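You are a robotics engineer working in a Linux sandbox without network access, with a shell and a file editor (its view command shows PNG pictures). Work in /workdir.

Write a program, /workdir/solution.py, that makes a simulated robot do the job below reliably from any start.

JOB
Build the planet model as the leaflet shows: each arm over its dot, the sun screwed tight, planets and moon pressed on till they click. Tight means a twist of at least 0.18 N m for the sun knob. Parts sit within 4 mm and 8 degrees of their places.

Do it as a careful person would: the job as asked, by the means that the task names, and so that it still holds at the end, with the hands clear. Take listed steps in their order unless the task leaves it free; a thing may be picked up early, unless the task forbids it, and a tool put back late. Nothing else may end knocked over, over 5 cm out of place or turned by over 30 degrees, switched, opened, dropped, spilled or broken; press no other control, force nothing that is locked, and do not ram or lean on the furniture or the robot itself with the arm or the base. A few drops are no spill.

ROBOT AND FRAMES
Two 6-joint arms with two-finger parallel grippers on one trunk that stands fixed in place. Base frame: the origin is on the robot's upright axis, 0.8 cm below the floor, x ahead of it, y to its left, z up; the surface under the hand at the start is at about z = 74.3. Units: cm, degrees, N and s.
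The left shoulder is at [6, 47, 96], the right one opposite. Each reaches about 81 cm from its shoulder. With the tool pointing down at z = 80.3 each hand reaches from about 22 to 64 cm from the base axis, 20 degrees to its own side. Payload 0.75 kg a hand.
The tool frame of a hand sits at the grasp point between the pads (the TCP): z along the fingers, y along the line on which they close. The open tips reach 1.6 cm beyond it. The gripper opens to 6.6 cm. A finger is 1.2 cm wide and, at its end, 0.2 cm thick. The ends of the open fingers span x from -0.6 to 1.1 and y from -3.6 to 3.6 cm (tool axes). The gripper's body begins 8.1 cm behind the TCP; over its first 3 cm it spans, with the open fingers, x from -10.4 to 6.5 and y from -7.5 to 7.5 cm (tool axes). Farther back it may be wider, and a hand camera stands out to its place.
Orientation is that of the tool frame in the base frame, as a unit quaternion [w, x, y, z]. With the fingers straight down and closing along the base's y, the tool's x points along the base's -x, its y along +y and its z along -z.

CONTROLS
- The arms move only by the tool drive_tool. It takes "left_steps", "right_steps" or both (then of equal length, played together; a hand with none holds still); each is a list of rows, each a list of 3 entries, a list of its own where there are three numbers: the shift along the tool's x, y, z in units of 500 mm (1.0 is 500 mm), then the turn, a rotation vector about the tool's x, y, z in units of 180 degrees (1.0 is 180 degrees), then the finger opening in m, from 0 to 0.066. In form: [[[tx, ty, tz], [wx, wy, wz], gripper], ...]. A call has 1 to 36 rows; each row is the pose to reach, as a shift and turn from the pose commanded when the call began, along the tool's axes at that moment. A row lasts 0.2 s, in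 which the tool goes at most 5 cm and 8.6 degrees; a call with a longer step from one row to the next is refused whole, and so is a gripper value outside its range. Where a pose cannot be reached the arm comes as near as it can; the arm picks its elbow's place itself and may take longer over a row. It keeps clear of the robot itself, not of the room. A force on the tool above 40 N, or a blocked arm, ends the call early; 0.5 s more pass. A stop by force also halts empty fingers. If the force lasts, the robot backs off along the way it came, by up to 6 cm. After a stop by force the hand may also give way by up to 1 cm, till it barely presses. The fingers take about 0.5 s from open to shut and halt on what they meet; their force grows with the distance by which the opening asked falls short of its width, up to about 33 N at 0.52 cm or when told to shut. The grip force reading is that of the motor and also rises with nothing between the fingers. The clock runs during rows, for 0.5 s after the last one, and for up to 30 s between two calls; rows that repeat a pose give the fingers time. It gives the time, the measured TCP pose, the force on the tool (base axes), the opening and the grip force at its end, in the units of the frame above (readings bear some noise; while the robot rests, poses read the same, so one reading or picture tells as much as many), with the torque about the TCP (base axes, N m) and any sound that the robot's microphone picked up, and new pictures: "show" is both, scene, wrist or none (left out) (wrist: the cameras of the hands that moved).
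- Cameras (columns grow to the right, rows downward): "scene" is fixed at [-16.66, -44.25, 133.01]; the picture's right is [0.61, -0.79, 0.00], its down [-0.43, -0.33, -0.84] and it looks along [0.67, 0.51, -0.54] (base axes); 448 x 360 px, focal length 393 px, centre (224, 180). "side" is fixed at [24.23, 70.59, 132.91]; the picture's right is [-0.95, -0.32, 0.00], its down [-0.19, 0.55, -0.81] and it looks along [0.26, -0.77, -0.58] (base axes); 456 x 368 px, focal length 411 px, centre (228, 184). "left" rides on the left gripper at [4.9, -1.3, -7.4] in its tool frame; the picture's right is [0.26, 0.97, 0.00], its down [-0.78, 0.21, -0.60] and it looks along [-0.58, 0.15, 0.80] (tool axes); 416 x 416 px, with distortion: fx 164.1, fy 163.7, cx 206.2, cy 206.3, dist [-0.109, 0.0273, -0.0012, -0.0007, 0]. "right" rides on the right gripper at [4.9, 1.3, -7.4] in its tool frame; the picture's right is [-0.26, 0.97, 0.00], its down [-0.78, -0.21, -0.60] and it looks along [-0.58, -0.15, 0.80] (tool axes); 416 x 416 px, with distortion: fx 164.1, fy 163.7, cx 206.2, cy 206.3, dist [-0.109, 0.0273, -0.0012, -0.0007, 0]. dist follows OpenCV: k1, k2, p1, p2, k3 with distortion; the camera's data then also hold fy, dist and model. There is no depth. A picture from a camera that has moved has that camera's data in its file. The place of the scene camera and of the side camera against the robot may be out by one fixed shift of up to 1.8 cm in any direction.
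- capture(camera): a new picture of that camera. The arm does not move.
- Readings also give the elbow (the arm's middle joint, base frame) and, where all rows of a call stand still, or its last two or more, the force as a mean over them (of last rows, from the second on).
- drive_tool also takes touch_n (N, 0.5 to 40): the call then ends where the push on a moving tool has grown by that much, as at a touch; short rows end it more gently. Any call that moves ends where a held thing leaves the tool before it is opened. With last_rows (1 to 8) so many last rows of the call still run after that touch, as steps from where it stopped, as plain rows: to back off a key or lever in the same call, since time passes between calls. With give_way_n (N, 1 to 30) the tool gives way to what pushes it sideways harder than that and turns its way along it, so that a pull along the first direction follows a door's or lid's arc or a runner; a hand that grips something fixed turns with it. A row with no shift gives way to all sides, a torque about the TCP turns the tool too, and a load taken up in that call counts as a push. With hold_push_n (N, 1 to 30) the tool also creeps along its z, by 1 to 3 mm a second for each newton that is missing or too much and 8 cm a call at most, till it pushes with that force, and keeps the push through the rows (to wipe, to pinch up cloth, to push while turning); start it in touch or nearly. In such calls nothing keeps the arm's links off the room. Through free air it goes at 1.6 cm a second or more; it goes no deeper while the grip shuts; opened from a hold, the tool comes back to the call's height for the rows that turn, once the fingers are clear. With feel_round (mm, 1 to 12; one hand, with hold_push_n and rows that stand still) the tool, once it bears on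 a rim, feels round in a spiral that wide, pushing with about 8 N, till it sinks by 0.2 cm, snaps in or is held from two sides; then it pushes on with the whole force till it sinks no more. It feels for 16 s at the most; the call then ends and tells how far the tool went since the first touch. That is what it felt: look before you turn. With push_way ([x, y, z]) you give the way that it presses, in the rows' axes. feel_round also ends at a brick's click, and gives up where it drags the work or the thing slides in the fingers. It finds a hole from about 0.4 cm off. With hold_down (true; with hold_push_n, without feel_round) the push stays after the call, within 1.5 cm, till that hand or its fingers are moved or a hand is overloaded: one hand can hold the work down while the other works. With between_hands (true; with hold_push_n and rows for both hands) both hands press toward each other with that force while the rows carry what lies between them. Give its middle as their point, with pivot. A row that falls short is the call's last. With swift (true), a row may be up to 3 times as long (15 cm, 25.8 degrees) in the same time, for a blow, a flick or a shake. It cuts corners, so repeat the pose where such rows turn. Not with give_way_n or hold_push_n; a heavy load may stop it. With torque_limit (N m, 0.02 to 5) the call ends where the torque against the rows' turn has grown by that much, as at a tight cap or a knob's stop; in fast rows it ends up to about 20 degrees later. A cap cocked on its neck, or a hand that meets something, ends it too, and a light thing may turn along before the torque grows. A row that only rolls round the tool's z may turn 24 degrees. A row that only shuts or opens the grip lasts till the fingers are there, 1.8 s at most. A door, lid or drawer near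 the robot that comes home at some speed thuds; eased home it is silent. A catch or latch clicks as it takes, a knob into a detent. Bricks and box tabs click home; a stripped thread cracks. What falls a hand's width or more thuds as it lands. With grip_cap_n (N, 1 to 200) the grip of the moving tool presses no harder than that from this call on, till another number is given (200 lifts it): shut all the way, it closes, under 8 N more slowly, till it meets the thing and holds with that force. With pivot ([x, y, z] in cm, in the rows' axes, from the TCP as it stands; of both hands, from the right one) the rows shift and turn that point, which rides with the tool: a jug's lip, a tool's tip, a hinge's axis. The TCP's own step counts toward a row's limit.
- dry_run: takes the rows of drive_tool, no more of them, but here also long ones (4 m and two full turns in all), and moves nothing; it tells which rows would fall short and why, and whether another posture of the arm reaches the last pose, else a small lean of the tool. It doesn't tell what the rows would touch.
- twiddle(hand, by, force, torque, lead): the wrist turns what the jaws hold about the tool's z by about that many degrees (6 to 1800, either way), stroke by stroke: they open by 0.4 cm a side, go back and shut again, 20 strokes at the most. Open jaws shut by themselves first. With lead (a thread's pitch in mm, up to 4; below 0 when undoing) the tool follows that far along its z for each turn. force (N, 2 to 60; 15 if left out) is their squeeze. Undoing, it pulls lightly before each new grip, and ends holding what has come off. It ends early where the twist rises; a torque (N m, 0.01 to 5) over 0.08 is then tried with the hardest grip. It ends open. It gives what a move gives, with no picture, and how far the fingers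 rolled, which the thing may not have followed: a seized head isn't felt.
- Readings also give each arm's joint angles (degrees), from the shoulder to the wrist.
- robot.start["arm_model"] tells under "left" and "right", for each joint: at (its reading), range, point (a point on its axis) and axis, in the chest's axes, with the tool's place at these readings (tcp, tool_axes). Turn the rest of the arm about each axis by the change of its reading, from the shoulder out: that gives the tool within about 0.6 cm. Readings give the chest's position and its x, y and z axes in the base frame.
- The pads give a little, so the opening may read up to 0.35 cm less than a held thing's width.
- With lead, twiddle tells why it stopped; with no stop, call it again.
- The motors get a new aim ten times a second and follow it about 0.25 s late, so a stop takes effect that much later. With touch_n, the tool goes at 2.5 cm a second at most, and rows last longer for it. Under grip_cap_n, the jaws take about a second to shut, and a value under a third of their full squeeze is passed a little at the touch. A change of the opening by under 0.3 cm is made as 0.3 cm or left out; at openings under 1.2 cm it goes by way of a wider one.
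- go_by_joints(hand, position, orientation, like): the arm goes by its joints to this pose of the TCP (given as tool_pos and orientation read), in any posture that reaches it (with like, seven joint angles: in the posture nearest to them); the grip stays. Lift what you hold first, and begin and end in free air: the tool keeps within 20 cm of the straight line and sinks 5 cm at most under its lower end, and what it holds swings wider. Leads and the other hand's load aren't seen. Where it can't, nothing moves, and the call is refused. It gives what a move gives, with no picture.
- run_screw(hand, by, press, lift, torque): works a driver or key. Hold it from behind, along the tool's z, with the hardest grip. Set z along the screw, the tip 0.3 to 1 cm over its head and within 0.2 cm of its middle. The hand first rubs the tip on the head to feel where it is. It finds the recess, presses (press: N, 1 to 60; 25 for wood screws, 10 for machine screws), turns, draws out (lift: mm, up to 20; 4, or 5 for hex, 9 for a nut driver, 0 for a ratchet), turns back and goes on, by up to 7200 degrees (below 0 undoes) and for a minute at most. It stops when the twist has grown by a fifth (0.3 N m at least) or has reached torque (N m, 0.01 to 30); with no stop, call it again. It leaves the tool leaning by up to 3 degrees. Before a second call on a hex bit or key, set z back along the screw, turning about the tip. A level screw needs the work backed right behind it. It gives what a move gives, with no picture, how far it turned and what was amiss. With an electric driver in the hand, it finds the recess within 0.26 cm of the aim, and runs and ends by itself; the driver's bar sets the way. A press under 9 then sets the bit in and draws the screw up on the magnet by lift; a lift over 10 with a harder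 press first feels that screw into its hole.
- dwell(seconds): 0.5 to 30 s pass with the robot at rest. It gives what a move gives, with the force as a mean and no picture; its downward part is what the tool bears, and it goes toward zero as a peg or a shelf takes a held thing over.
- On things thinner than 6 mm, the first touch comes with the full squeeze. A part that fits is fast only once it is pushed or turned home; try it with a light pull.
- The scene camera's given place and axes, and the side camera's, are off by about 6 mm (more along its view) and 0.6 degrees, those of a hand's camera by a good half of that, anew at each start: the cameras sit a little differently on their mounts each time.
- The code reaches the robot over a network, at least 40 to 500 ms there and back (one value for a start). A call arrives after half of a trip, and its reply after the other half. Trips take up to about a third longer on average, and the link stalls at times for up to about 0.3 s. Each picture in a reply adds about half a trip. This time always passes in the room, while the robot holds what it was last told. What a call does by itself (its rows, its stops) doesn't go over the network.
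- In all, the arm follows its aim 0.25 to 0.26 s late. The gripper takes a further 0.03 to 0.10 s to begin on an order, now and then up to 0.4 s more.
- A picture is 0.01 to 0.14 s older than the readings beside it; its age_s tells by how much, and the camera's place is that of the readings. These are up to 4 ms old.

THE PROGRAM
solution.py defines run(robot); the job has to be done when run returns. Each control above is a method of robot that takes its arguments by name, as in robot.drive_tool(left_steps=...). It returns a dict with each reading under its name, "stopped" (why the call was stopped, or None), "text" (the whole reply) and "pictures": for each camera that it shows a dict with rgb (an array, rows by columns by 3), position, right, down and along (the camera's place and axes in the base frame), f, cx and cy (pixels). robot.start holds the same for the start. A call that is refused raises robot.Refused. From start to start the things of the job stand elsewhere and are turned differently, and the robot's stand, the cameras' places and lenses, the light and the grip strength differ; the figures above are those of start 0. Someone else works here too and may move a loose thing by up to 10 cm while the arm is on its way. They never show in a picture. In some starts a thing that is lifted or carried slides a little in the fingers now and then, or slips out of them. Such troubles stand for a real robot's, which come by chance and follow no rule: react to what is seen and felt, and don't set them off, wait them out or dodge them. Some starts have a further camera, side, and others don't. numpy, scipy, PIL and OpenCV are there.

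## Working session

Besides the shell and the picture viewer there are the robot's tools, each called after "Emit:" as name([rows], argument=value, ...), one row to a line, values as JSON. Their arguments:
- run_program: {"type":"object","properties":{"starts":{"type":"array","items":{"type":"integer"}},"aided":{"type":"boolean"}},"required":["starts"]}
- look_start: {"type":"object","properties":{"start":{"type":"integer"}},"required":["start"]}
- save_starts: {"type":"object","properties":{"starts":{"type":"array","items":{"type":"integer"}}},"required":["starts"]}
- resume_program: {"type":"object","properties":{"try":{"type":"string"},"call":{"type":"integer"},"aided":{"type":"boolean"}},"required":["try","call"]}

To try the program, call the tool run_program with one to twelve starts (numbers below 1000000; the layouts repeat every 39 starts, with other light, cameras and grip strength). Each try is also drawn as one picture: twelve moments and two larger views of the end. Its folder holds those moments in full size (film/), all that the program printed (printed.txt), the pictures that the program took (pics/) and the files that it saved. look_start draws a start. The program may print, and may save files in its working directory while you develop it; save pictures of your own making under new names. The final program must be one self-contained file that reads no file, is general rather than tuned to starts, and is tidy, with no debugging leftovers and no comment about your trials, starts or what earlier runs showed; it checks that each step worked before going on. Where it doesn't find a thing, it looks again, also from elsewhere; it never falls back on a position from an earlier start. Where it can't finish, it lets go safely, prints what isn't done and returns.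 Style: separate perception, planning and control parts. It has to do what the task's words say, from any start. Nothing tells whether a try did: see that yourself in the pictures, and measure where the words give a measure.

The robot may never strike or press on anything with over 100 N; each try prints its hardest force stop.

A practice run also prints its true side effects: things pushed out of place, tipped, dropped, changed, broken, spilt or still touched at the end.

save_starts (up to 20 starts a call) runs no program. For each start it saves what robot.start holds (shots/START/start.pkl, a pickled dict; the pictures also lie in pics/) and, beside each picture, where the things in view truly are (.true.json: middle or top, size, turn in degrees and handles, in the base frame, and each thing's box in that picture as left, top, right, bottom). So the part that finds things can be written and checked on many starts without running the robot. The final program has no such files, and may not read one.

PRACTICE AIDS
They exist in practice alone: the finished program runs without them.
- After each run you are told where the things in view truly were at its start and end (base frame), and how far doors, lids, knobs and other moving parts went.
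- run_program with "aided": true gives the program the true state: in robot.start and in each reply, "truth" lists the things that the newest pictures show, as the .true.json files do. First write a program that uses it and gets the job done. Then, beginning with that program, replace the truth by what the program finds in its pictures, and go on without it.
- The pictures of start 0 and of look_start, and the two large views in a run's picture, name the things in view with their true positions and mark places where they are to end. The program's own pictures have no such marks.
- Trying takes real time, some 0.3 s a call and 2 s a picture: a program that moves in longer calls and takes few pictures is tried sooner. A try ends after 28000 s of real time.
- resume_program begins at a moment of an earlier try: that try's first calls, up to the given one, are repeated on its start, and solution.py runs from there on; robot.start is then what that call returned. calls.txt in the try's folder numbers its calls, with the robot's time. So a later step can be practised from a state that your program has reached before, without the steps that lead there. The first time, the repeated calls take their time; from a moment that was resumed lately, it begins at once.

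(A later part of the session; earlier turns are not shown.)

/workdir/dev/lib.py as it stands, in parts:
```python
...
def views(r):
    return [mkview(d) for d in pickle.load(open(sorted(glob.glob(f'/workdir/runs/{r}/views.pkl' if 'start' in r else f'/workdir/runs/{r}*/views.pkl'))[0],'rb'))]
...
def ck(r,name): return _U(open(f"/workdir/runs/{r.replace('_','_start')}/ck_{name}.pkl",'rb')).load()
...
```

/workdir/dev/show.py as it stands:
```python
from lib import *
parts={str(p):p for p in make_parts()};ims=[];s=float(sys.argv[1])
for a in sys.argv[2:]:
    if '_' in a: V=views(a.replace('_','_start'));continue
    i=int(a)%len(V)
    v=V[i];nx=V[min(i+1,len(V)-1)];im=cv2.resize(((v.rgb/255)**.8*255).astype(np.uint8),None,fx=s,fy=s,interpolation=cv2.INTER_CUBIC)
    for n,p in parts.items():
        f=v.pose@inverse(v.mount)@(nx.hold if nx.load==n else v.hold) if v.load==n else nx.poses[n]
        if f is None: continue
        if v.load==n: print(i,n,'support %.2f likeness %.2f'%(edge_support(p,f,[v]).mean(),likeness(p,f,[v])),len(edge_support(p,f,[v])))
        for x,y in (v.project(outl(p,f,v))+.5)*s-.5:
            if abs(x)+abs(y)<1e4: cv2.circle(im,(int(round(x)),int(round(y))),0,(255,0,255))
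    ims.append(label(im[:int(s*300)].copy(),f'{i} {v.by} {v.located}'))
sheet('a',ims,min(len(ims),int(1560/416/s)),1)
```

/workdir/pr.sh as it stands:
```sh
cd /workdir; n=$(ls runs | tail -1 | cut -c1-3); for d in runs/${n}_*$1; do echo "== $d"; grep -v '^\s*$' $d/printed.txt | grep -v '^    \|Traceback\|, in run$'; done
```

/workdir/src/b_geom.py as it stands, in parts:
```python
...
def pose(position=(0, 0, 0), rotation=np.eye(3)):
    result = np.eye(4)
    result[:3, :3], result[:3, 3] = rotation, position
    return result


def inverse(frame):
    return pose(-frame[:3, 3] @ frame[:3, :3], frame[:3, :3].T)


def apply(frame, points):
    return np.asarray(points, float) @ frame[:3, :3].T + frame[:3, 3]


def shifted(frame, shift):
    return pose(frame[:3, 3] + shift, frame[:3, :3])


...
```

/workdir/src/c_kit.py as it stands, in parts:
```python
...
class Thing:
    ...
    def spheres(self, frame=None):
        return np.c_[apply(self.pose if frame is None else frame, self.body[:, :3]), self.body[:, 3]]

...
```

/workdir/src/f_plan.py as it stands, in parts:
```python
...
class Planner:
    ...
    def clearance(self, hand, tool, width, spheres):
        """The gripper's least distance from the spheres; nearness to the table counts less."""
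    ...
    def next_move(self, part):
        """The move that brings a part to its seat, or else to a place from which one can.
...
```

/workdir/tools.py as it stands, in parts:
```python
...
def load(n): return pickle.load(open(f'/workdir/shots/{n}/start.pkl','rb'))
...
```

```bash
cd /workdir && sh pr.sh | grep -v '^  \|^checkpoint' | cut -c1-150 | awk '/^==/{printf "\n%s\n",$0;next} /lean/{printf "%s %s%s%s(%s) ",$1,substr($3,1,1),$5,($10=="True"?"":">"),$11;next} {printf "\n  %s\n",$0}' | grep -v '^$'; sh pr.sh | grep '^==\|!!\|found\|turned' | cut -c1-200
```

```text
== runs/024_start1
saturn l40(35.2) jupiter l-25(128.7) mars l22(167.7) earth l35(206.8) venus l22(257.1) mercury r30>(68.6) mercury l-45(299.7) spacer l30(368.7) 
  Setback: the spacer collar is not in the fingers
spacer l30(393.6) 
  Setback: the spacer collar is not in the fingers
spacer l30(398.2) 
  Setback: the spacer collar is not in the fingers
spacer l30(401.1) 
  Setback: the spacer collar is not in the fingers
spacer l30(408.8) 
  Setback: the spacer collar is not in the fingers
spacer l30(411.0) 
  Setback: the spacer collar is not in the fingers
spacer l30(413.9) 
  Setback: the spacer collar is not in the fingers
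spacer l30(417.0) 
  Setback: the spacer collar is not in the fingers
spacer l30(420.4) 
  Setback: the spacer collar is not in the fingers
spacer l30(423.6) 
  Setback: the spacer collar is not in the fingers
spacer l30(426.8) 
  Setback: the spacer collar is not in the fingers
spacer l30(430.1) 
  Setback: the spacer collar is not in the fingers
  Stopped: the spacer collar could not be fitted
  Not done: spacer collar, sun knob, venus ball, mercury ball, mars ball, moon ball, earth ball, saturn ball, jupiter ball
  real 650 cpu 36 views 87
== runs/024_start10
saturn l30(38.8) jupiter r35(76.6) mars l22(154.7) earth r30>(198.5) earth l30(258.2) venus l22>(338.0) venus r35(297.5) mercury r40(423.9) spacer l30(381.7) sun l35(519.9) venus l30(916.8) venus l30(974.6) mercury r35(477.8) 
  Setback: stopped in row 1 (right hand): the held thing left the tool; the commanded pose is now the measured one
  Stopped: the mercury ball is nowhere to be seen
  Not done: mercury ball, mars ball, moon ball, earth ball, saturn ball, jupiter ball
  real 2322 cpu 53 views 171
== runs/024_start2
saturn l30>(43.4) saturn r35(83.3) jupiter r22(191.6) mars l30>(141.2) mars r35(245.8) earth r30(345.9) venus l35(293.7) mercury r40(411.3) spacer r35(518.2) 
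  Setback: the spacer collar is not in the fingers
spacer r35(544.6) 
  Setback: the spacer collar is not in the fingers
spacer r35(549.6) 
  Setback: the spacer collar is not in the fingers
spacer r35(554.6) 
  Setback: the spacer collar is not in the fingers
spacer r35(559.5) 
  Setback: the spacer collar is not in the fingers
spacer r35(564.4) 
  Setback: the spacer collar is not in the fingers
spacer r35(569.3) 
  Setback: the spacer collar is not in the fingers
spacer r35(574.2) 
  Setback: the spacer collar is not in the fingers
spacer r35(579.1) 
  Setback: the spacer collar is not in the fingers
spacer r35(584.1) 
  Setback: the spacer collar is not in the fingers
spacer r35(588.8) 
  Setback: the spacer collar is not in the fingers
spacer r35(593.7) 
  Setback: the spacer collar is not in the fingers
  Stopped: the spacer collar could not be fitted
  Not done: spacer collar, sun knob, venus ball, mercury ball, mars ball, moon ball, earth ball, saturn ball, jupiter ball
  real 842 cpu 36 views 94
== runs/024_start3
saturn l30(40.1) jupiter r40>(76.3) jupiter l35(156.3) mars l40(254.8) earth r35(193.6) venus l35>(321.6) venus l35(416.5) mercury r30>(380.3) mercury l35(462.1) spacer l35(566.5) sun l35(606.1) venus l40(1102.1) 
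  Refused: row 1 steps farther than a row can; nothing moved
  CRASH
  real 2387 cpu 44 views 134
== runs/024_start4
saturn l22(37.1) jupiter l30(131.3) mars l30(193.9) earth r35(71.2) venus l22(249.4) 
  Setback: the venus arm is not where it was
venus l30(325.3) mercury r30>(298.6) 
  Setback: stopped in row 6 (right hand): the held thing left the tool; the commanded pose is now the measured one
mercury r30>(421.5) mercury l35(376.9) spacer l35(507.6) 
  Setback: the spacer collar is not in the fingers
spacer l34(543.5) 
  Setback: the spacer collar is not in the fingers
spacer l34(547.0) 
  Setback: the spacer collar is not in the fingers
spacer l34(550.5) 
  Setback: the spacer collar is not in the fingers
spacer l34(554.0) 
  Setback: the spacer collar is not in the fingers
spacer l35(562.5) 
  Setback: the spacer collar is not in the fingers
spacer l35(570.7) 
  Setback: the spacer collar is not in the fingers
spacer l35(580.7) 
  Setback: the spacer collar is not in the fingers
spacer l35(583.6) 
  Setback: the spacer collar is not in the fingers
spacer l35(586.8) 
  Setback: the spacer collar is not in the fingers
spacer l35(590.3) sun l30(607.3) venus l30(1012.6) 
  Refused: row 1 steps farther than a row can; nothing moved
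  CRASH
  real 2004 cpu 47 views 137
== runs/024_start5
saturn l30(40.3) jupiter l-35(146.3) mars l30(195.5) earth r30(76.6) venus l-12(255.1) mercury r30>(309.1) mercury l40(374.3) spacer l30(455.6) 
  Setback: the spacer collar is not in the fingers
spacer l30(483.4) 
  Setback: the spacer collar is not in the fingers
spacer l30(487.3) 
  Setback: the spacer collar is not in the fingers
spacer l30(491.5) 
  Setback: the spacer collar is not in the fingers
spacer l30(495.6) 
  Setback: the spacer collar is not in the fingers
spacer l30(498.8) 
  Setback: the spacer collar is not in the fingers
spacer l30(502.7) sun l30(519.6) 
  Setback: the sun knob does not go over its pin
sun l30(607.9) venus l30(1009.0) 
  Setback: the pin for the venus ball is not to be seen
venus l30(1037.1) 
  Refused: row 1 steps farther than a row can; nothing moved
  CRASH
  real 2313 cpu 47 views 129
== runs/024_start8
saturn l-35(36.6) jupiter r22(70.5) mars l22>(135.1) mars r30(176.2) earth r12(257.2) venus l-35(212.4) mercury r22(307.1) spacer l35(362.6) 
  Setback: the spacer collar is not where it was
spacer l40(442.1) 
  Setback: the spacer collar is not where it was
spacer l40(473.1) 
  Setback: the spacer collar is not where it was
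spacer l40(507.6) 
  Setback: the spacer collar is not where it was
spacer l40(541.3) 
  Setback: the spacer collar is not where it was
spacer l40(575.8) 
  Setback: the spacer collar is not where it was
spacer l40(610.1) 
  Setback: the spacer collar is not where it was
spacer l40(644.8) 
  Setback: the spacer collar is not where it was
spacer l40(680.3) 
  Setback: the spacer collar is not where it was
spacer l40(714.6) 
  Setback: the spacer collar is not where it was
spacer l40(749.1) 
  Setback: the spacer collar is not where it was
spacer l40(783.8) 
  Setback: the spacer collar is not where it was
  Stopped: the spacer collar could not be fitted
  Not done: spacer collar, sun knob, venus ball, mercury ball, mars ball, moon ball, earth ball, saturn ball, jupiter ball
  real 925 cpu 52 views 127
== runs/024_start9
saturn l22(40.1) jupiter l30(141.2) mars l22(181.5) earth r35(77.8) venus l22(228.3) mercury r22>(283.0) 
  Setback: the mercury arm is not where it was
mercury r30>(370.1) mercury l35(335.4) spacer l30(447.1) 
  Setback: the spacer collar is not in the fingers
spacer l30(473.1) 
  Setback: the spacer collar is not in the fingers
spacer l30(477.0) 
  Setback: the spacer collar is not in the fingers
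spacer l30(481.1) 
  Setback: the spacer collar is not in the fingers
spacer l30(485.2) sun l30(500.6) venus l30(869.8) 
  Setback: the venus ball is not in the fingers
venus l30(921.6) 
  Refused: row 1 steps farther than a row can; nothing moved
  CRASH
  real 1844 cpu 45 views 122
== runs/024_start1
== runs/024_start10
  !! None stopped in row 21 (left hand): the torque grew by the amount asked; the commanded pose is now the measured one
  turned 2142 False [-0.02, 0.13, -0.37] ([51.3, 5.1, 87.7], 115.0, 0, [85.6, 89.9]) ([51.3, 5.1, 80.3], 1.0, 0, [74.0, 86.6])
  !! None stopped in row 4 (left hand): the torque grew by the amount asked; the commanded pose is now the measured one
  turned 0 True [-0.24, -0.04, -0.38] ([51.4, 5.0, 87.7], 20.0, 0, [85.5, 89.9]) ([51.4, 5.0, 80.3], 2.0, 0, [74.0, 86.6])
  !! snap None
  !! None stopped in row 1 (right hand): the held thing left the tool; the commanded pose is now the measured one
== runs/024_start2
== runs/024_start3
  !! None stopped in row 2 (left hand): the torque grew by the amount asked; the commanded pose is now the measured one
  turned 2275 False [-0.52, -0.01, -0.46] ([52.9, 1.4, 87.8], -130.0, 0, [85.7, 90.0]) ([52.9, 1.4, 80.4], -83.0, 0, [74.1, 86.8])
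  !! None stopped in row 3 (left hand): the torque grew by the amount asked; the commanded pose is now the measured one
  turned 0 True [-0.19, 0.1, -0.51] ([52.6, 1.4, 87.8], -130.0, 0, [85.7, 90.0]) ([52.6, 1.4, 80.4], -79.0, 0, [74.1, 86.8])
== runs/024_start4
  found venus arm [-5.35 31.89  0.61] [ 2.68 32.41  0.  ] tilt 1 ([44.6, 32.6, 77.5], 163.0, 0, [75.1, 79.9]) [49, 50, 51, 52]
  !! None stopped in row 6 (right hand): the held thing left the tool; the commanded pose is now the measured one
  found mercury arm [  3.2  -17.5    0.62] [  3.39 -17.66   0.  ] tilt 5 ([51.4, -18.5, 76.9], -76.0, 0, [75.1, 78.6]) [64, 65, 66, 67]
  !! None stopped in row 3 (left hand): the torque grew by the amount asked; the commanded pose is now the measured one
  turned 2240 False [-0.23, -0.23, -0.41] ([46.2, 5.1, 88.9], 146.0, 0, [86.7, 91.0]) ([46.2, 5.1, 81.5], -97.0, 0, [75.1, 87.8])
  !! None stopped in row 3 (left hand): the torque grew by the amount asked; the commanded pose is now the measured one
  turned 0 True [-0.12, -0.22, -0.47] ([46.1, 5.3, 88.9], 143.0, 0, [86.7, 91.0]) ([46.1, 5.3, 81.5], -96.0, 0, [75.1, 87.8])
  !! snap None
== runs/024_start5
  !! None stopped in row 15 (left hand): the torque grew by the amount asked; the commanded pose is now the measured one
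  turned 2205 False [0.01, 0.24, -0.35] ([47.5, 4.1, 87.3], -106.0, 0, [85.2, 89.5]) ([47.5, 4.1, 79.9], -88.0, 0, [73.6, 86.2])
  !! None stopped in row 3 (left hand): the torque grew by the amount asked; the commanded pose is now the measured one
  turned 0 True [-0.21, -0.4, -0.36] ([47.4, 4.2, 87.3], 179.0, 0, [85.1, 89.5]) ([47.4, 4.2, 79.9], -89.0, 0, [73.6, 86.2])
  !! snap None
== runs/024_start8
  found spacer collar [-3.18 12.73  0.56] [-3.14 12.67  0.  ] tilt 0 ([46.3, 11.5, 74.7], 54.0, 0, [74.1, 75.3]) [72, 73, 74, 75]
  found spacer collar [-3.19 12.73  0.57] [-3.18 12.73  0.  ] tilt 2 ([46.3, 11.5, 74.7], 54.0, 0, [74.1, 75.3]) [77, 78, 79, 80]
  found spacer collar [-3.19 12.73  0.56] [-3.19 12.73  0.  ] tilt 1 ([46.3, 11.5, 74.7], 54.0, 0, [74.1, 75.3]) [82, 83, 84, 85]
  found spacer collar [-3.19 12.73  0.56] [-3.19 12.73  0.  ] tilt 2 ([46.3, 11.5, 74.7], 54.0, 0, [74.1, 75.3]) [87, 88, 89, 90]
  found spacer collar [-3.17 12.73  0.57] [-3.19 12.73  0.  ] tilt 1 ([46.3, 11.5, 74.7], 54.0, 0, [74.1, 75.3]) [92, 93, 94, 95]
  found spacer collar [-3.18 12.73  0.56] [-3.17 12.73  0.  ] tilt 1 ([46.3, 11.5, 74.7], 54.0, 0, [74.1, 75.3]) [97, 98, 99, 100]
  found spacer collar [-3.18 12.73  0.56] [-3.18 12.73  0.  ] tilt 1 ([46.3, 11.5, 74.7], 54.0, 0, [74.1, 75.3]) [102, 103, 104, 105]
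  found spacer collar [-3.17 12.73  0.56] [-3.18 12.73  0.  ] tilt 1 ([46.3, 11.5, 74.7], 54.0, 0, [74.1, 75.3]) [107, 108, 109, 110]
  found spacer collar [-3.17 12.73  0.57] [-3.17 12.73  0.  ] tilt 1 ([46.3, 11.5, 74.7], 54.0, 0, [74.1, 75.3]) [112, 113, 114, 115]
  found spacer collar [-3.18 12.73  0.57] [-3.17 12.73  0.  ] tilt 1 ([46.3, 11.5, 74.7], 54.0, 0, [74.1, 75.3]) [117, 118, 119, 120]
  found spacer collar [-3.18 12.73  0.57] [-3.18 12.73  0.  ] tilt 0 ([46.3, 11.5, 74.7], 54.0, 0, [74.1, 75.3]) [122, 123, 124, 125]
== runs/024_start9
  found mercury arm [ -1.88 -10.74   0.63] [ -3.98 -17.21   0.  ] tilt 0 ([49.5, -10.3, 75.7], 61.0, 0, [74.0, 77.4]) [57, 58, 59, 60]
  !! None stopped in row 11 (left hand): the torque grew by the amount asked; the commanded pose is now the measured one
  turned 2184 False [-0.36, 0.02, -0.38] ([46.7, 5.5, 87.7], 35.0, 0, [85.6, 89.9]) ([46.7, 5.5, 80.3], -90.0, 0, [74.0, 86.7])
  !! None stopped in row 3 (left hand): the torque grew by the amount asked; the commanded pose is now the measured one
  turned 0 True [-0.56, -0.5, -0.49] ([46.6, 5.5, 87.7], -24.0, 0, [85.6, 89.9]) ([46.6, 5.5, 80.3], -90.0, 0, [74.0, 86.7])
  found venus ball [-19.17  11.93   1.46] [-18.5   10.73   0.  ] tilt 0 ([31.9, 11.4, 75.2], -46.0, 0, [74.0, 76.3]) [115, 116, 117, 118]
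```

```bash
cd /workdir && for s in 3 4 5 9 10; do echo == $s; sed -n '/^venus ball/,$p' runs/024_start$s/printed.txt | grep -v '^\s*$\|File\|^    \|fit\|  at\|closed' | cut -c1-150 | sed 's/  */ /g' | awk '/push/{n++; if(n%2==0) next} !/push/{n=0} {print}'; done
```

```text
== 3
venus ball left lean 40 yb -90 cost 6.8 True 1102.1
 hold 130 True [ 0.04 0.03 0. 0. -0. 0. ] tilt 0.1 1.76 ([36.2, 18.6, 81.2], 106.0, 0, [80.1, 82.4])
 pin [ 0.01 -0.07 -0.04 0.21 0.46 -0. ] merit 0.67 [131, 132]
 hold 133 True [-0. -0.03 0. 0. -0. -0. ] tilt 0.3 1.76 ([57.5, 0.0, 88.1], 20.0, 1, [86.9, 89.2])
 hover [-0.01 -0.02 0.98 -0.4 -0.07 0.12]
 dip [-0.05 0.02 0.44 0.06 0.14 0.12] [-7.4 8.1 2.7]
 in [-0.06 -0.02 0.1 0.01 0.11 -0.08] [ 1.1 -2.1 7.5]
 push 6.0 [-0.04 -0.02 0.06 0.11 -0.15 -0.13] [ 3.8 -2.4 12. ] 1.78
 push 10.0 [-0.06 -0.02 0.07 -0.1 0.01 -0.17] [-0.5 0.2 14. ] 1.78
 push 14.0 [-0.04 0. 0.04 0. 0.07 0.1 ] [ 10.2 -13.5 20.9] 1.79
 push 18.0 [-0.01 0.03 0.03 -0.07 0.05 0.21] [ 16.1 -19.7 27. ] 1.79
 push 22.0 [-0.01 0.04 0.02 -0.04 0.02 0.26] [ 1. 0.7 29.1] 1.79
Traceback (most recent call last):
Refused: row 1 steps farther than a row can; nothing moved
CRASH
real 2387 cpu 44 views 134
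== 4
venus ball left lean 30 yb -90 cost 1.9 True 1012.6
 hold 133 True [ 0.03 -0. 0. -0. 0. 0. ] tilt 0.6 1.76 ([31.3, 15.9, 82.9], -49.0, 1, [81.7, 84.0])
 pin [-0.03 -0.11 -0.21 1.26 2.16 -1.1 ] merit 0.53 [134, 135]
 hold 136 True [-0.04 -0.02 0. 0. -0. 0. ] tilt 0.5 1.76 ([50.0, 2.5, 89.0], -141.0, 2, [87.8, 90.2])
 hover [-0.02 0. 1. -0.27 -0.3 0.07]
 dip [-0.05 -0.01 0.29 0.13 -0.06 0.14] [0.1 1.6 5.1]
 in [-0.03 -0.01 0.25 0.07 -0.1 -0.1 ] [ 1. -3. 8.7]
 push 6.0 [-0.02 -0. 0.23 0.07 -0.1 -0.1 ] [ 1. -1.2 14.1] 1.76
 push 10.0 [-0.04 0.02 0.18 -0.03 -0.07 0.07] [-0.8 0.5 16.3] 1.76
 push 14.0 [-0.09 0.08 -0.19 0.17 0.19 -0.04] [ 3.6 -4.6 19.7] 1.76
 push 18.0 [-0.28 0.16 -0.81 0.71 0.91 -0.03] [-0.5 -0.6 20.2] 1.76
 !! snap None
 push 20.0 [-0.38 0.18 -1.29 0.83 1.35 -0.09] [ 6.4 -8.6 22.1] 1.64
Traceback (most recent call last):
Refused: row 1 steps farther than a row can; nothing moved
CRASH
real 2004 cpu 47 views 137
== 5
venus ball left lean 30 yb -90 cost 2.8 True 1009.0
 hold 123 True [ 0.04 0.01 0. -0. -0. 0. ] tilt 0.5 1.77 ([48.9, 33.7, 81.1], 153.0, 1, [79.9, 82.3])
 pin [ 0.04 -0.05 -0.3 1.74 3.04 -0. ] merit 0.40 [124, 125]
Setback: the pin for the venus ball is not to be seen
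checkpoint venusball0 call 640
venus ball left lean 30 yb -91 cost 1.2 True 1037.1
 pin [ 0. -0. 0.01 0. -0. 1.1 ] merit 0.45 [126, 127]
 hold 128 True [-0.03 -0.02 0. 0. 0. 0. ] tilt 0.3 1.77 ([51.8, 1.8, 87.7], 78.0, 1, [86.5, 88.9])
 hover [ 0.04 -0.08 1.04 -0.28 -0.27 -0.12]
 dip [-0.03 -0.03 0.51 0.22 0.16 -0.08] [-9. 9.5 2. ]
 in [-0.01 -0.03 0.06 0.01 0.01 0.27] [ 2.5 -2.6 6.2]
 push 6.0 [-0.02 -0.03 0.04 0.04 0.07 -0.11] [ 2.9 -4.7 10.1] 1.77
 push 10.0 [-0.03 -0.03 0.03 0.1 -0.3 -0.17] [ 7.3 -9.5 16.2] 1.77
 !! snap None
 push 14.0 [-0.04 -0.04 -0.09 -0.1 -0.21 -0.14] [ 11. -12.3 19.1] 1.77
Traceback (most recent call last):
Refused: row 1 steps farther than a row can; nothing moved
CRASH
real 2313 cpu 47 views 129
== 9
venus ball left lean 30 yb -90 cost 2.2 True 869.8
Setback: the venus ball is not in the fingers
checkpoint venusball0 call 506
 found venus ball [-19.17 11.93 1.46] [-18.5 10.73 0. ] tilt 0 ([31.9, 11.4, 75.2], -46.0, 0, [74.0, 76.3]) [115, 116, 117, 118]
venus ball left lean 30 yb -90 cost 2.3 True 921.6
Traceback (most recent call last):
Refused: row 1 steps farther than a row can; nothing moved
CRASH
real 1844 cpu 45 views 122
== 10
venus ball left lean 30 yb -90 cost 1.4 True 916.8
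 hold 115 True [-0.02 -0.06 0. 0. -0. 0. ] tilt 0.3 1.77 ([40.8, 38.3, 81.3], -110.0, 0, [80.2, 82.5])
 pin [ 0.06 -0.01 -0. -0. -0. -1.1 ] merit 0.47 [116, 117]
 hold 118 True [-0.06 0.01 0. 0. -0. 0. ] tilt 0.4 1.77 ([53.5, 9.7, 88.0], -12.0, 1, [86.8, 89.1])
 hover [ 0.05 -0.02 1.02 -0.13 -0.36 -0.04]
 dip [-0.07 0.01 0.23 0.22 0.48 -0.15] [-11.6 7.6 3.5]
 in [ 0.02 -0.04 0.18 0.02 0.28 0. ] [ 2.2 -0.8 11.7]
 push 6.0 [ 0.07 -0.08 0.09 -0.14 -0.23 -0.22] [-2.1 0.3 14. ] 1.77
 push 10.0 [ 0.04 -0.05 0.06 -0.06 -0.08 -0.12] [ 5.4 -3.3 17.3] 1.77
 push 14.0 [-0.14 0.09 -0.8 0.55 0.64 -0.16] [ 4.6 -5. 17. ] 1.55
 push 18.0 [-0.17 0.12 -0.81 0.49 0.75 -0.1 ] [ 0.2 -0.9 20.2] 1.52
 push 22.0 [-0.62 0.85 -2.85 2.11 2.73 -0.04] [ 5.7 -4.2 11.3] 0.35
 end ([53.4, 9.7, 87.2], 25.0, 0, [86.0, 88.3]) ([51.1, 5.0, 80.3], 3.0, 0, [74.0, 86.6])
venus ball left lean 30 yb -90 cost 1.7 True 974.6
 hold 123 True [ 0.06 -0.06 0. -0. -0. 0. ] tilt 0.2 1.77 ([53.4, 9.7, 91.4], 26.0, 2, [90.2, 92.6])
 pin [ 0.01 -0.02 0.05 0.47 -0.18 0. ] merit 0.56 [124, 125]
 hold 126 True [-0. 0.01 0. 0. 0. 0. ] tilt 0.4 1.77 ([53.3, 9.7, 88.2], 12.0, 1, [87.0, 89.4])
 hover [ 0.05 0. 0.91 -0.06 -0.3 0.04]
 dip [-0.03 -0. 0.36 -0.04 0.19 0.03] [ 1.8 -1. 6.3]
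 in [-0.01 0.04 -0.05 0.04 0.14 0.29] [ 6.9 -4.2 8.9]
 push 6.0 [-0.01 0.03 -0.07 -0.24 0.04 0.12] [ 3.2 -1.4 12. ] 1.77
 push 10.0 [-0.03 0.04 -0.08 -0.15 0.06 0.04] [ 1.4 0.2 16.4] 1.77
 !! snap None
 push 14.0 [-0.07 0.11 -0.52 0.09 0.54 0.16] [-0.9 1. 17.4] 1.77
 end ([53.4, 9.7, 87.1], 8.0, 0, [85.9, 88.2]) ([51.1, 5.1, 80.3], 3.0, 0, [74.0, 86.6])
checkpoint mercuryball call 622
mercury ball right lean 35 yb -90 cost 1.7 True 477.8
 hold 131 True [-0.01 0. 0. 0. 0. 0. ] tilt 0.7 1.43 ([44.7, -13.5, 80.7], 32.0, 1, [79.8, 81.7])
 pin [ 0.02 -0.01 -0.08 0.93 -0.36 1.51] merit 0.65 [132, 133]
 hold 134 True [-0.02 -0.01 0. -0. -0. -0. ] tilt 0.3 1.43 ([49.4, 1.7, 87.8], 11.0, 0, [86.8, 88.7])
 hover [ 0.02 0.05 1.02 -0.15 0.25 -0.07]
 dip [-0.02 0.05 0.16 -0.52 0.73 0.01] [-11.8 -10.6 2.5]
 in [-0.02 -0. 0.17 -0.22 0.17 -0.13] [13.4 12.4 0. ]
 push 6.0 [-0. 0.02 0.12 0.16 0.07 0.11] [ 5.1 3.9 13.8] 1.43
 push 10.0 [-0.06 -0.02 -0.08 -0.07 0.24 0.28] [ 7.5 5.9 15.7] 1.4
 push 14.0 [-0.1 -0.1 -0.21 -0.18 0.56 -0.1 ] [ 0.1 -1.2 17.5] 1.4
 push 18.0 [-0.13 -0.17 -0.31 -0.4 0.62 0.07] [-1.8 -1.2 21.8] 1.4
 !! None stopped in row 1 (right hand): the held thing left the tool; the commanded pose is now the measured one
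Setback: stopped in row 1 (right hand): the held thing left the tool; the commanded pose is now the measured one
checkpoint mercuryball0 call 662
Stopped: the mercury ball is nowhere to be seen
Not done: mercury ball, mars ball, moon ball, earth ball, saturn ball, jupiter ball
real 2322 cpu 53 views 171
```

```bash
cd /workdir/dev && cat > y4.py <<'E'
from lib import *
for r,c in (('024_3','venusball'),('024_4','venusball'),('024_10','venusball'),('024_10','mercuryball')):
    S=ck(r,c);p=[p for p in S.scene.parts if p.name+p.kind==c][0];m,f=S.planner.next_move(p);sun=S.scene.parts[7]
    print(r,c,sun.pose[:3,3]-S.scene.dial.pose[:3,3],[round(S.planner.clearance(m.hand,shifted(m.target@m.grasp,Z*z),w,sun.spheres()),2) for z in (0,-.8) for w in (p.span+1.2,p.span-.15)],apply(inverse(m.target@m.grasp),sun.pose[:3,3]))
E
python3 y4.py; python3 show.py 1.25 024_3 133 024_4 136 024_10 118 134 024_1 -1 024_2 -1 024_8 71 76 024_9 114
```

```text
024_3 venusball [-0.01 -0.   13.8 ] [np.float64(0.21), np.float64(-0.32), np.float64(-0.01), np.float64(-0.61)] [-3.28  0.01 -2.85]
024_4 venusball [ 0.03 -0.02 14.02] [np.float64(0.55), np.float64(0.1), np.float64(0.23), np.float64(-0.29)] [-3.72 -0.   -2.33]
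024_10 venusball [ 0.02 -0.01 13.94] [np.float64(1.3), np.float64(1.58), np.float64(1.37), np.float64(1.6)] [3.91 3.65 2.17]
024_10 mercuryball [ 0.02 -0.01 13.94] [np.float64(0.98), np.float64(0.96), np.float64(1.29), np.float64(1.26)] [3.89 1.01 2.27]
133 venus ball support 1.00 likeness 0.92 19
136 venus ball support 1.00 likeness 0.95 20
118 venus ball support 0.98 likeness 0.93 18
134 mercury ball support 0.91 likeness 0.79 17
86 spacer collar support 0.64 likeness 0.48 61
93 spacer collar support 0.76 likeness 0.25 63
114 venus ball support nan likeness 0.01 0/workdir/dev/show.py:10: RuntimeWarning: Mean of empty slice.
  if v.load==n: print(i,n,'support %.2f likeness %.2f'%(edge_support(p,f,[v]).mean(),likeness(p,f,[v])),len(edge_support(p,f,[v])))
numpy/_core/_methods.py:144: RuntimeWarning: invalid value encountered in divide
  ret = ret.dtype.type(ret / rcount)
```

View /workdir/tmp/a.png

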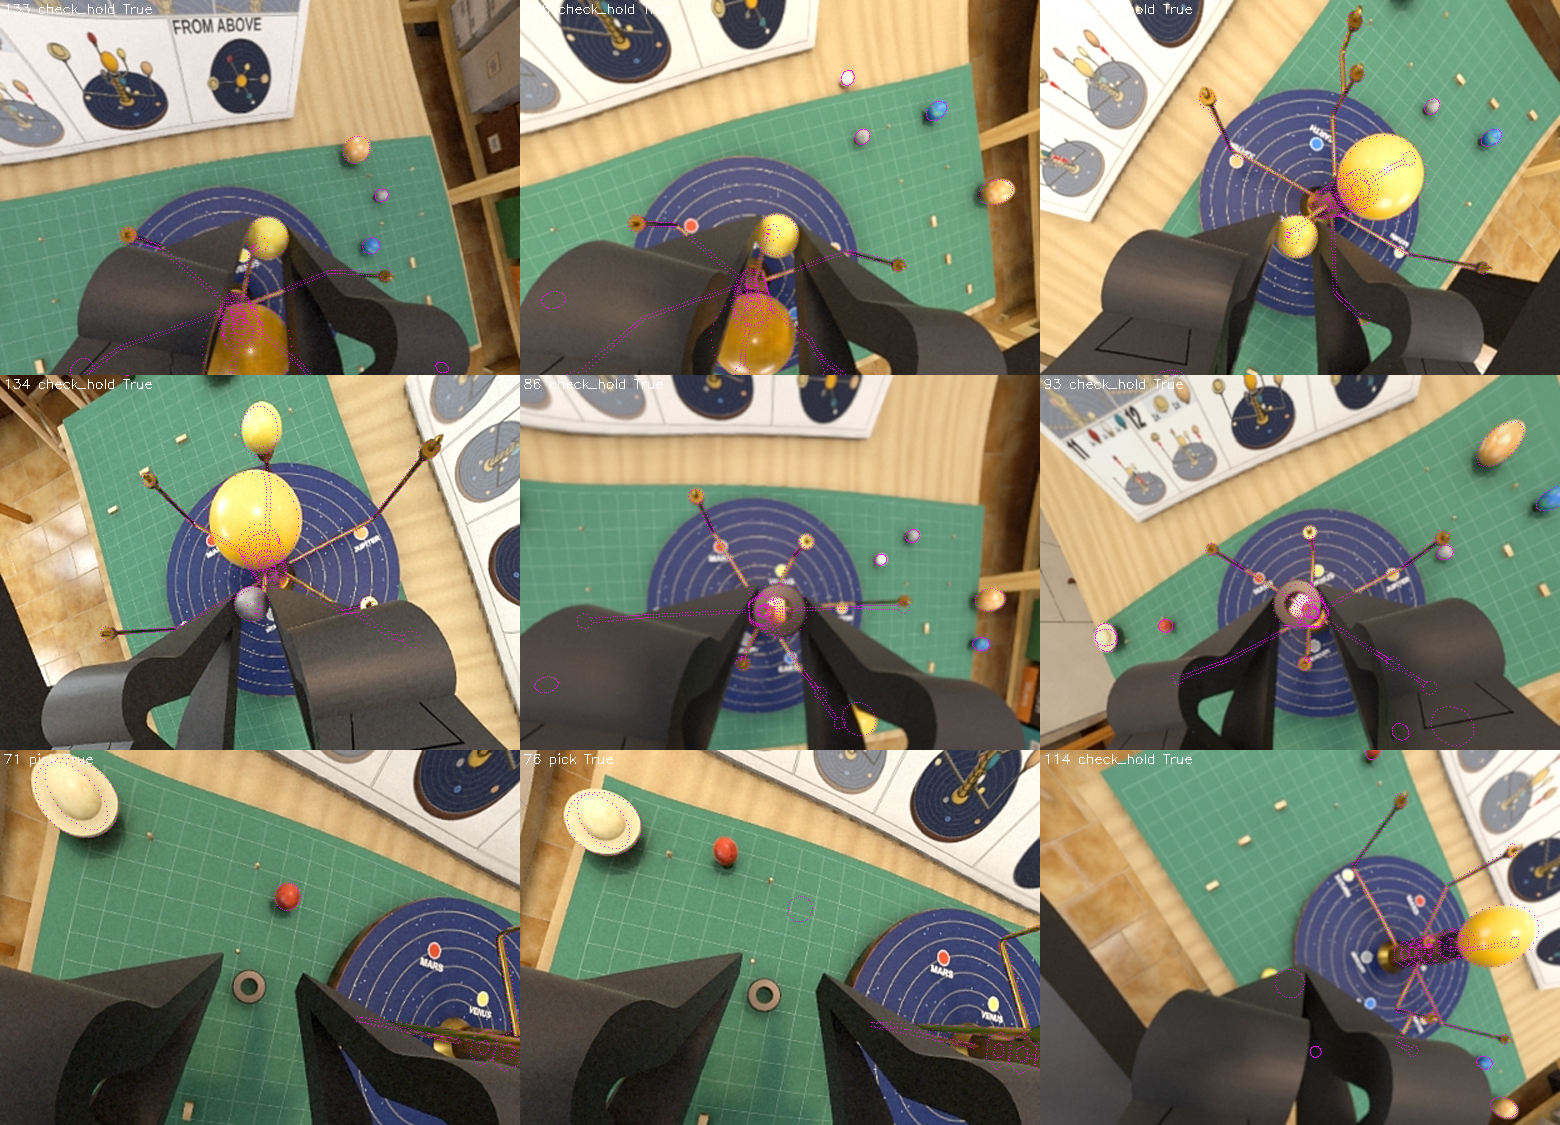

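```bash
cd /workdir && sed -n '/^venus ball/,$p' runs/024_start9/printed.txt | grep -v '^\s*$\|^    ' | cut -c1-150 | sed 's/  */ /g' ; sed -n '/^sun knob/,/turned/p' runs/024_start5/printed.txt | cut -c1-150 | sed 's/  */ /g'; cd dev; python3 - <<'E'
from lib import *
for r in (3,4,5,9,10):
    V=pickle.load(open(f'../runs/024_start{r}/views.pkl','rb'));W=[v for v in V if v['by']=='tighten']
    print(r,len(W),' '.join('%.1f,%.1f/%.0f'%(*v['truth']['star dial']['centre'][:2],v['truth']['star dial']['yaw']) for v in W))
    print('  ',' '.join('%.1f,%.1f%s'%(*v['poses']['star dial'][:2,3],'' if v['located'] else '!') for v in W))
E
```

```text
venus ball left lean 30 yb -90 cost 2.2 True 869.8
 fit 111 True [ 0. 0.02 0. -0. -0. -0. ]
 fit 112 True [-0. -0. 0. -0. -0. -0.]
 fit 113 True [-0. -0. 0. -0. -0. 0.]
 at [ 0.18 -0.03 2.03 0.31 -0.4 -0.03] [ 1.8 -5.5 -0.3]
 closed 0.0 [ 0.4 -0.29 4.81 0.68 -0.62 0.25]
Setback: the venus ball is not in the fingers
checkpoint venusball0 call 506
 found venus ball [-19.17 11.93 1.46] [-18.5 10.73 0. ] tilt 0 ([31.9, 11.4, 75.2], -46.0, 0, [74.0, 76.3]) [115, 116, 117, 118]
venus ball left lean 30 yb -90 cost 2.3 True 921.6
 fit 119 True [ 0. -0.01 0. -0. -0. -0. ]
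 fit 120 True [ 0.01 -0. 0. -0. -0. -0. ]
 fit 121 True [ 0. 0. 0. -0. -0. -0.]
 at [ 0.1 -1.21 1.87 -1.88 0.01 -0.12] [0.3 0.1 1.3]
Traceback (most recent call last):
 File "solution.py", line 1818, in run
 File "solution.py", line 1757, in run
 File "solution.py", line 1751, in build
 File "solution.py", line 1736, in fit
 File "solution.py", line 1728, in advance
 File "solution.py", line 1546, in pick
 File "solution.py", line 1401, in set_opening
 File "solution.py", line 1335, in send
 File "solution.py", line 1788, in f
Refused: row 1 steps farther than a row can; nothing moved
CRASH
real 1844 cpu 45 views 122
sun knob left lean 30 yb -90 cost 0.9 True 519.6
 fit 85 True [-0. -0.04 0. 0. -0. 0. ]
 fit 86 True [ 0.01 -0. 0. 0. -0. 0. ]
 fit 87 True [ 0. -0.01 0. 0. -0. 0. ]
 at [-0.02 0. 0.04 0.05 0.03 -0.15] [ 2.5 -5. -6.4]
 closed 3.89 [-0.05 -0. 0.05 0.03 0.38 -0.22]
 hold 88 True [ 0.01 -0.05 0. 0. 0. 0. ] tilt 0.2 3.89 ([33.5, -8.9, 82.0], -89.0, 1, [79.8, 84.2])
 hold 89 True [-0.03 0. -0. 0. -0. -0. ] tilt 0.4 3.89 ([48.0, 3.6, 88.4], -59.0, 5, [86.0, 90.8])
 hover [-0.03 -0.04 1.32 -0.31 -0.1 -0.08]
 dip [-0.04 -0.1 0.96 -0.2 -0.16 -0.26] [ 0.8 -1.7 4.4]
 in [-0.04 -0.08 0.95 -0.41 -0.07 0.19] [-0.2 -0.3 8.9]
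 hold 90 True [ 0.02 -0. -0. 0. -0. -0. ] tilt 0.3 3.89 ([48.0, 3.7, 88.8], -59.0, 4, [86.4, 91.2])
 hover [ 0.01 -0.08 1.39 -0.14 -0.35 -0.26]
 dip [ 0.04 -0.15 0.95 0.22 0.05 0.12] [-9.2 11.7 6.6]
 in [ 0.06 -0.16 0.93 0.08 -0.3 -0.23] [ 0.3 -3.4 13.7]
 hold 91 True [-0. -0.01 -0. 0. 0. -0. ] tilt 0.1 3.89 ([48.0, 3.6, 88.3], -59.0, 5, [85.9, 90.7])
 hover [ 0.16 -0.05 1.4 -0.47 -0.27 -0.05]
 dip [ 0.32 -0.22 1.39 -0.5 -0.28 0.03] [-8.7 9.6 8.1]
 in [ 0.36 -0.3 1.39 -0.51 -0.85 -0.19] [ 3.9 -4.3 13.5]
 hold 92 True [-0.01 -0. -0. 0. 0. -0. ] tilt 0.2 3.89 ([48.0, 3.8, 88.4], -59.0, 5, [86.0, 90.8])
 hover [-0.04 0.02 1.36 -0.22 -0.21 -0.11]
 dip [-0.06 -0.09 0.98 0.13 -0.15 -0.16] [-7.7 10.5 4.4]
 in [-0.02 -0.12 0.96 -0.04 -0.21 -0.14] [ 0.4 -1.8 13.9]
 hold 93 True [ 0.01 -0.01 -0. 0. 0. -0. ] tilt 0.2 3.89 ([48.1, 3.5, 88.9], -59.0, 5, [86.6, 91.3])
 hover [ 0.06 -0.2 1.4 -0.31 0.02 0.19]
 dip [-0.02 -0.2 1.07 -0.03 0.11 0.03] [-6.4 8.3 5.9]
 in [ 0.01 -0.2 1.06 -0.69 -0.53 0.04] [-0.6 -1.8 11.7]
 hold 94 True [-0. 0. -0. 0. 0. -0.] tilt 0.2 3.89 ([48.0, 3.7, 88.4], -59.0, 5, [86.0, 90.8])
 hover [ 0.06 0.07 1.42 -0.21 -0.13 -0.03]
 dip [ 0.06 0.02 1.38 -0.03 -0.45 -0.34] [-3.8 3.9 7. ]
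 in [ 0.07 0.03 1.37 -0.27 -0.38 0.1 ] [ 1.1 -0.8 13.4]
 hold 95 True [ 0. -0.01 -0. 0. -0. -0. ] tilt 0.5 3.89 ([48.0, 3.8, 88.4], -59.0, 5, [86.0, 90.8])
 hover [-0.11 -0.13 1.25 -0.22 -0.25 -0.25]
 dip [-0.11 -0.1 1.01 -0.05 -0.21 -0.34] [-5.2 6.4 4.4]
 in [-0.09 -0.12 0.99 -0.16 -0.26 -0.4 ] [ 2.7 -6.3 10.9]
Setback: the sun knob does not go over its pin
checkpoint sunknob0 call 430
sun knob left lean 30 yb -90 cost 0.4 True 607.9
 hold 96 True [ 0. 0. -0. 0. 0. -0.] tilt 0.2 3.89 ([48.0, 4.0, 88.4], -59.0, 5, [86.0, 90.8])
 hover [ 0.04 0.01 1.47 0. -0.18 -0.13]
 dip [ 0.08 -0.05 1.33 0.38 -0.2 -0.13] [-4.5 4.1 5.4]
 in [ 0.17 -0.19 1.35 -0.24 -0.66 -0.26] [-2.6 1.8 11.4]
 hold 97 True [-0.01 0. -0. 0. 0. -0. ] tilt 0.2 3.89 ([47.9, 4.0, 88.6], -59.0, 5, [86.2, 91.0])
 hover [-0.01 0.02 1.4 -0.1 0.02 0.02]
 dip [-0.01 -0.06 1.34 0.07 -0.07 -0.08] [-8.3 9.9 7.9]
 in [ 0.13 -0.22 1.35 -0.4 -0.7 -0.14] [ 0.8 -4.9 13.4]
 hold 98 True [ 0.01 -0. -0. 0. -0. -0. ] tilt 0.3 3.89 ([47.9, 4.1, 89.0], -59.0, 6, [86.5, 91.4])
 hover [ 0.13 -0.09 1.43 -0.31 -0.18 -0.17]
 dip [ 0.13 -0.23 1.3 -0.21 -0.49 -0.48] [-5. 5.5 7.5]
 in [ 0.13 -0.21 1.3 -0.93 -0.84 0.01] [ 2.4 -4.8 12.1]
 hold 99 True [ 0. -0. -0. 0. 0. -0.] tilt 0.2 3.89 ([47.9, 4.0, 88.6], -59.0, 6, [86.2, 91.0])
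 hover [-0.12 0.05 1.37 -0.21 -0.09 -0.08]
 dip [-0.09 -0.01 1.32 0.06 -0.47 -0.41] [-6.4 9.7 8.6]
 in [-0.1 -0.15 0.93 -0.42 -0.28 -0.32] [-0.2 -1.7 10.9]
 hold 100 True [-0.01 -0. -0. 0. 0. -0. ] tilt 0.2 3.89 ([47.9, 4.2, 88.5], -59.0, 5, [86.1, 90.9])
 hover [ 0.05 -0.14 1.48 -0.07 -0.05 0.17]
 dip [ 0.07 -0.12 1.25 0.46 -0.31 -0.05] [-8.7 9.8 8.8]
 in [ 0.09 -0.04 0.85 -0.42 -0.38 0. ] [ 1. -2.8 12.7]
 !! None stopped in row 15 (left hand): the torque grew by the amount asked; the commanded pose is now the measured one
 turned 2205 False [0.01, 0.24, -0.35] ([47.5, 4.1, 87.3], -106.0, 0, [85.2, 89.5]) ([47.5, 4.1, 79.9], -88.0, 0, [73.6, 86.2])
3 29 54.2,0.4/-84 54.2,0.4/-84 54.0,0.4/-84 54.0,0.5/-84 53.9,0.5/-84 53.9,0.4/-83 53.8,0.5/-83 53.8,0.5/-83 53.7,0.5/-83 53.6,0.5/-83 53.6,0.5/-83 53.6,0.6/-83 53.6,0.6/-83 53.6,0.6/-83 53.6,0.7/-83 53.5,0.8/-83 53.5,0.9/-83 53.4,1.0/-83 53.3,1.1/-83 53.3,1.1/-83 53.2,1.2/-83 53.2,1.2/-83 53.1,1.2/-83 53.1,1.3/-83 53.0,1.3/-83 52.9,1.4/-83 52.9,1.4/-83 52.6,1.4/-79 52.6,1.4/-79
   4.1,-1.9 4.1,-1.9 4.0,-1.9 3.9,-1.9 3.9,-1.8 3.8,-1.9 3.7,-1.8 3.7,-1.8 3.6,-1.8 3.6,-1.8 3.6,-1.7 3.6,-1.7 3.6,-1.7 3.6,-1.6 3.5,-1.6 3.5,-1.5 3.4,-1.4 3.4,-1.3 3.4,-1.2 3.3,-1.1 3.3,-1.1 3.2,-1.0 3.2,-1.0 3.1,-0.9 3.1,-0.9 3.0,-0.8 2.9,-0.8 2.6,-0.8 2.6,-0.8
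4 20 47.6,4.0/-95 47.6,4.0/-95 47.6,3.9/-95 47.5,4.0/-95 47.4,4.1/-96 47.4,4.1/-96 47.3,4.1/-96 47.3,4.2/-96 47.2,4.3/-96 47.2,4.3/-96 47.2,4.2/-96 47.2,4.3/-96 47.1,4.4/-96 46.9,4.5/-96 46.7,4.7/-96 46.6,4.9/-96 46.4,5.0/-96 46.2,5.1/-97 46.1,5.3/-96 46.1,5.3/-96
   -1.9,4.1 -1.9,4.1 -1.9,4.0 -2.0,4.1 -2.1,4.1 -2.2,4.2 -2.2,4.2 -2.3,4.2 -2.3,4.3 -2.4,4.3 -2.3,4.2 -2.4,4.3 -2.5,4.4 -2.6,4.5 -2.8,4.7 -3.0,4.8 -3.2,4.9 -3.4,5.1 -3.5,5.2 -3.5,5.2
5 19 47.9,3.9/-89 47.9,3.9/-89 47.9,3.9/-89 47.9,3.9/-89 47.8,4.0/-89 47.8,4.0/-89 47.7,4.1/-89 47.7,4.1/-89 47.7,4.1/-89 47.7,4.0/-89 47.7,4.1/-88 47.6,4.1/-88 47.6,4.1/-88 47.5,4.2/-89 47.5,4.2/-89 47.5,4.2/-89 47.5,4.1/-88 47.4,4.2/-89 47.4,4.2/-89
   -1.9,2.2 -1.9,2.2 -2.0,2.2 -2.0,2.2 -2.0,2.3 -2.1,2.3 -2.1,2.4 -2.1,2.4 -2.1,2.3 -2.2,2.3 -2.2,2.3 -2.2,2.4 -2.2,2.4 -2.3,2.5 -2.3,2.4 -2.3,2.5 -2.3,2.4 -2.4,2.5 -2.4,2.5
9 17 47.1,5.3/-91 47.1,5.3/-91 47.1,5.3/-91 47.1,5.3/-91 47.1,5.3/-91 47.0,5.4/-91 47.0,5.4/-91 46.9,5.4/-91 46.9,5.4/-91 46.9,5.4/-91 46.8,5.4/-91 46.8,5.4/-91 46.8,5.4/-91 46.8,5.4/-91 46.7,5.5/-90 46.6,5.5/-90 46.6,5.5/-90
   -3.9,6.0 -3.8,6.0 -3.9,6.1 -3.9,6.1 -3.9,6.1 -3.9,6.1 -4.0,6.1 -4.0,6.2 -4.1,6.2 -4.1,6.2 -4.1,6.2 -4.1,6.2 -4.1,6.2 -4.2,6.2 -4.2,6.3 -4.3,6.3 -4.3,6.3
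10 21 51.4,5.2/2 51.4,5.2/2 51.4,5.2/2 51.4,5.1/1 51.4,5.1/1 51.5,5.1/1 51.4,5.1/1 51.4,5.0/1 51.4,5.0/1 51.4,5.0/1 51.4,4.9/1 51.4,5.0/1 51.4,5.0/1 51.4,5.0/1 51.3,5.1/1 51.3,5.0/1 51.3,5.0/1 51.3,5.1/1 51.3,5.1/1 51.4,5.0/2 51.4,5.0/2
   2.5,5.8 2.5,5.8 2.5,5.8 2.5,5.8 2.5,5.8 2.6,5.7 2.5,5.8 2.5,5.7 2.5,5.7 2.5,5.6 2.5,5.6 2.5,5.6 2.5,5.6 2.5,5.7 2.4,5.7 2.4,5.7 2.4,5.7 2.4,5.7 2.4,5.7 2.5,5.6 2.5,5.6
```

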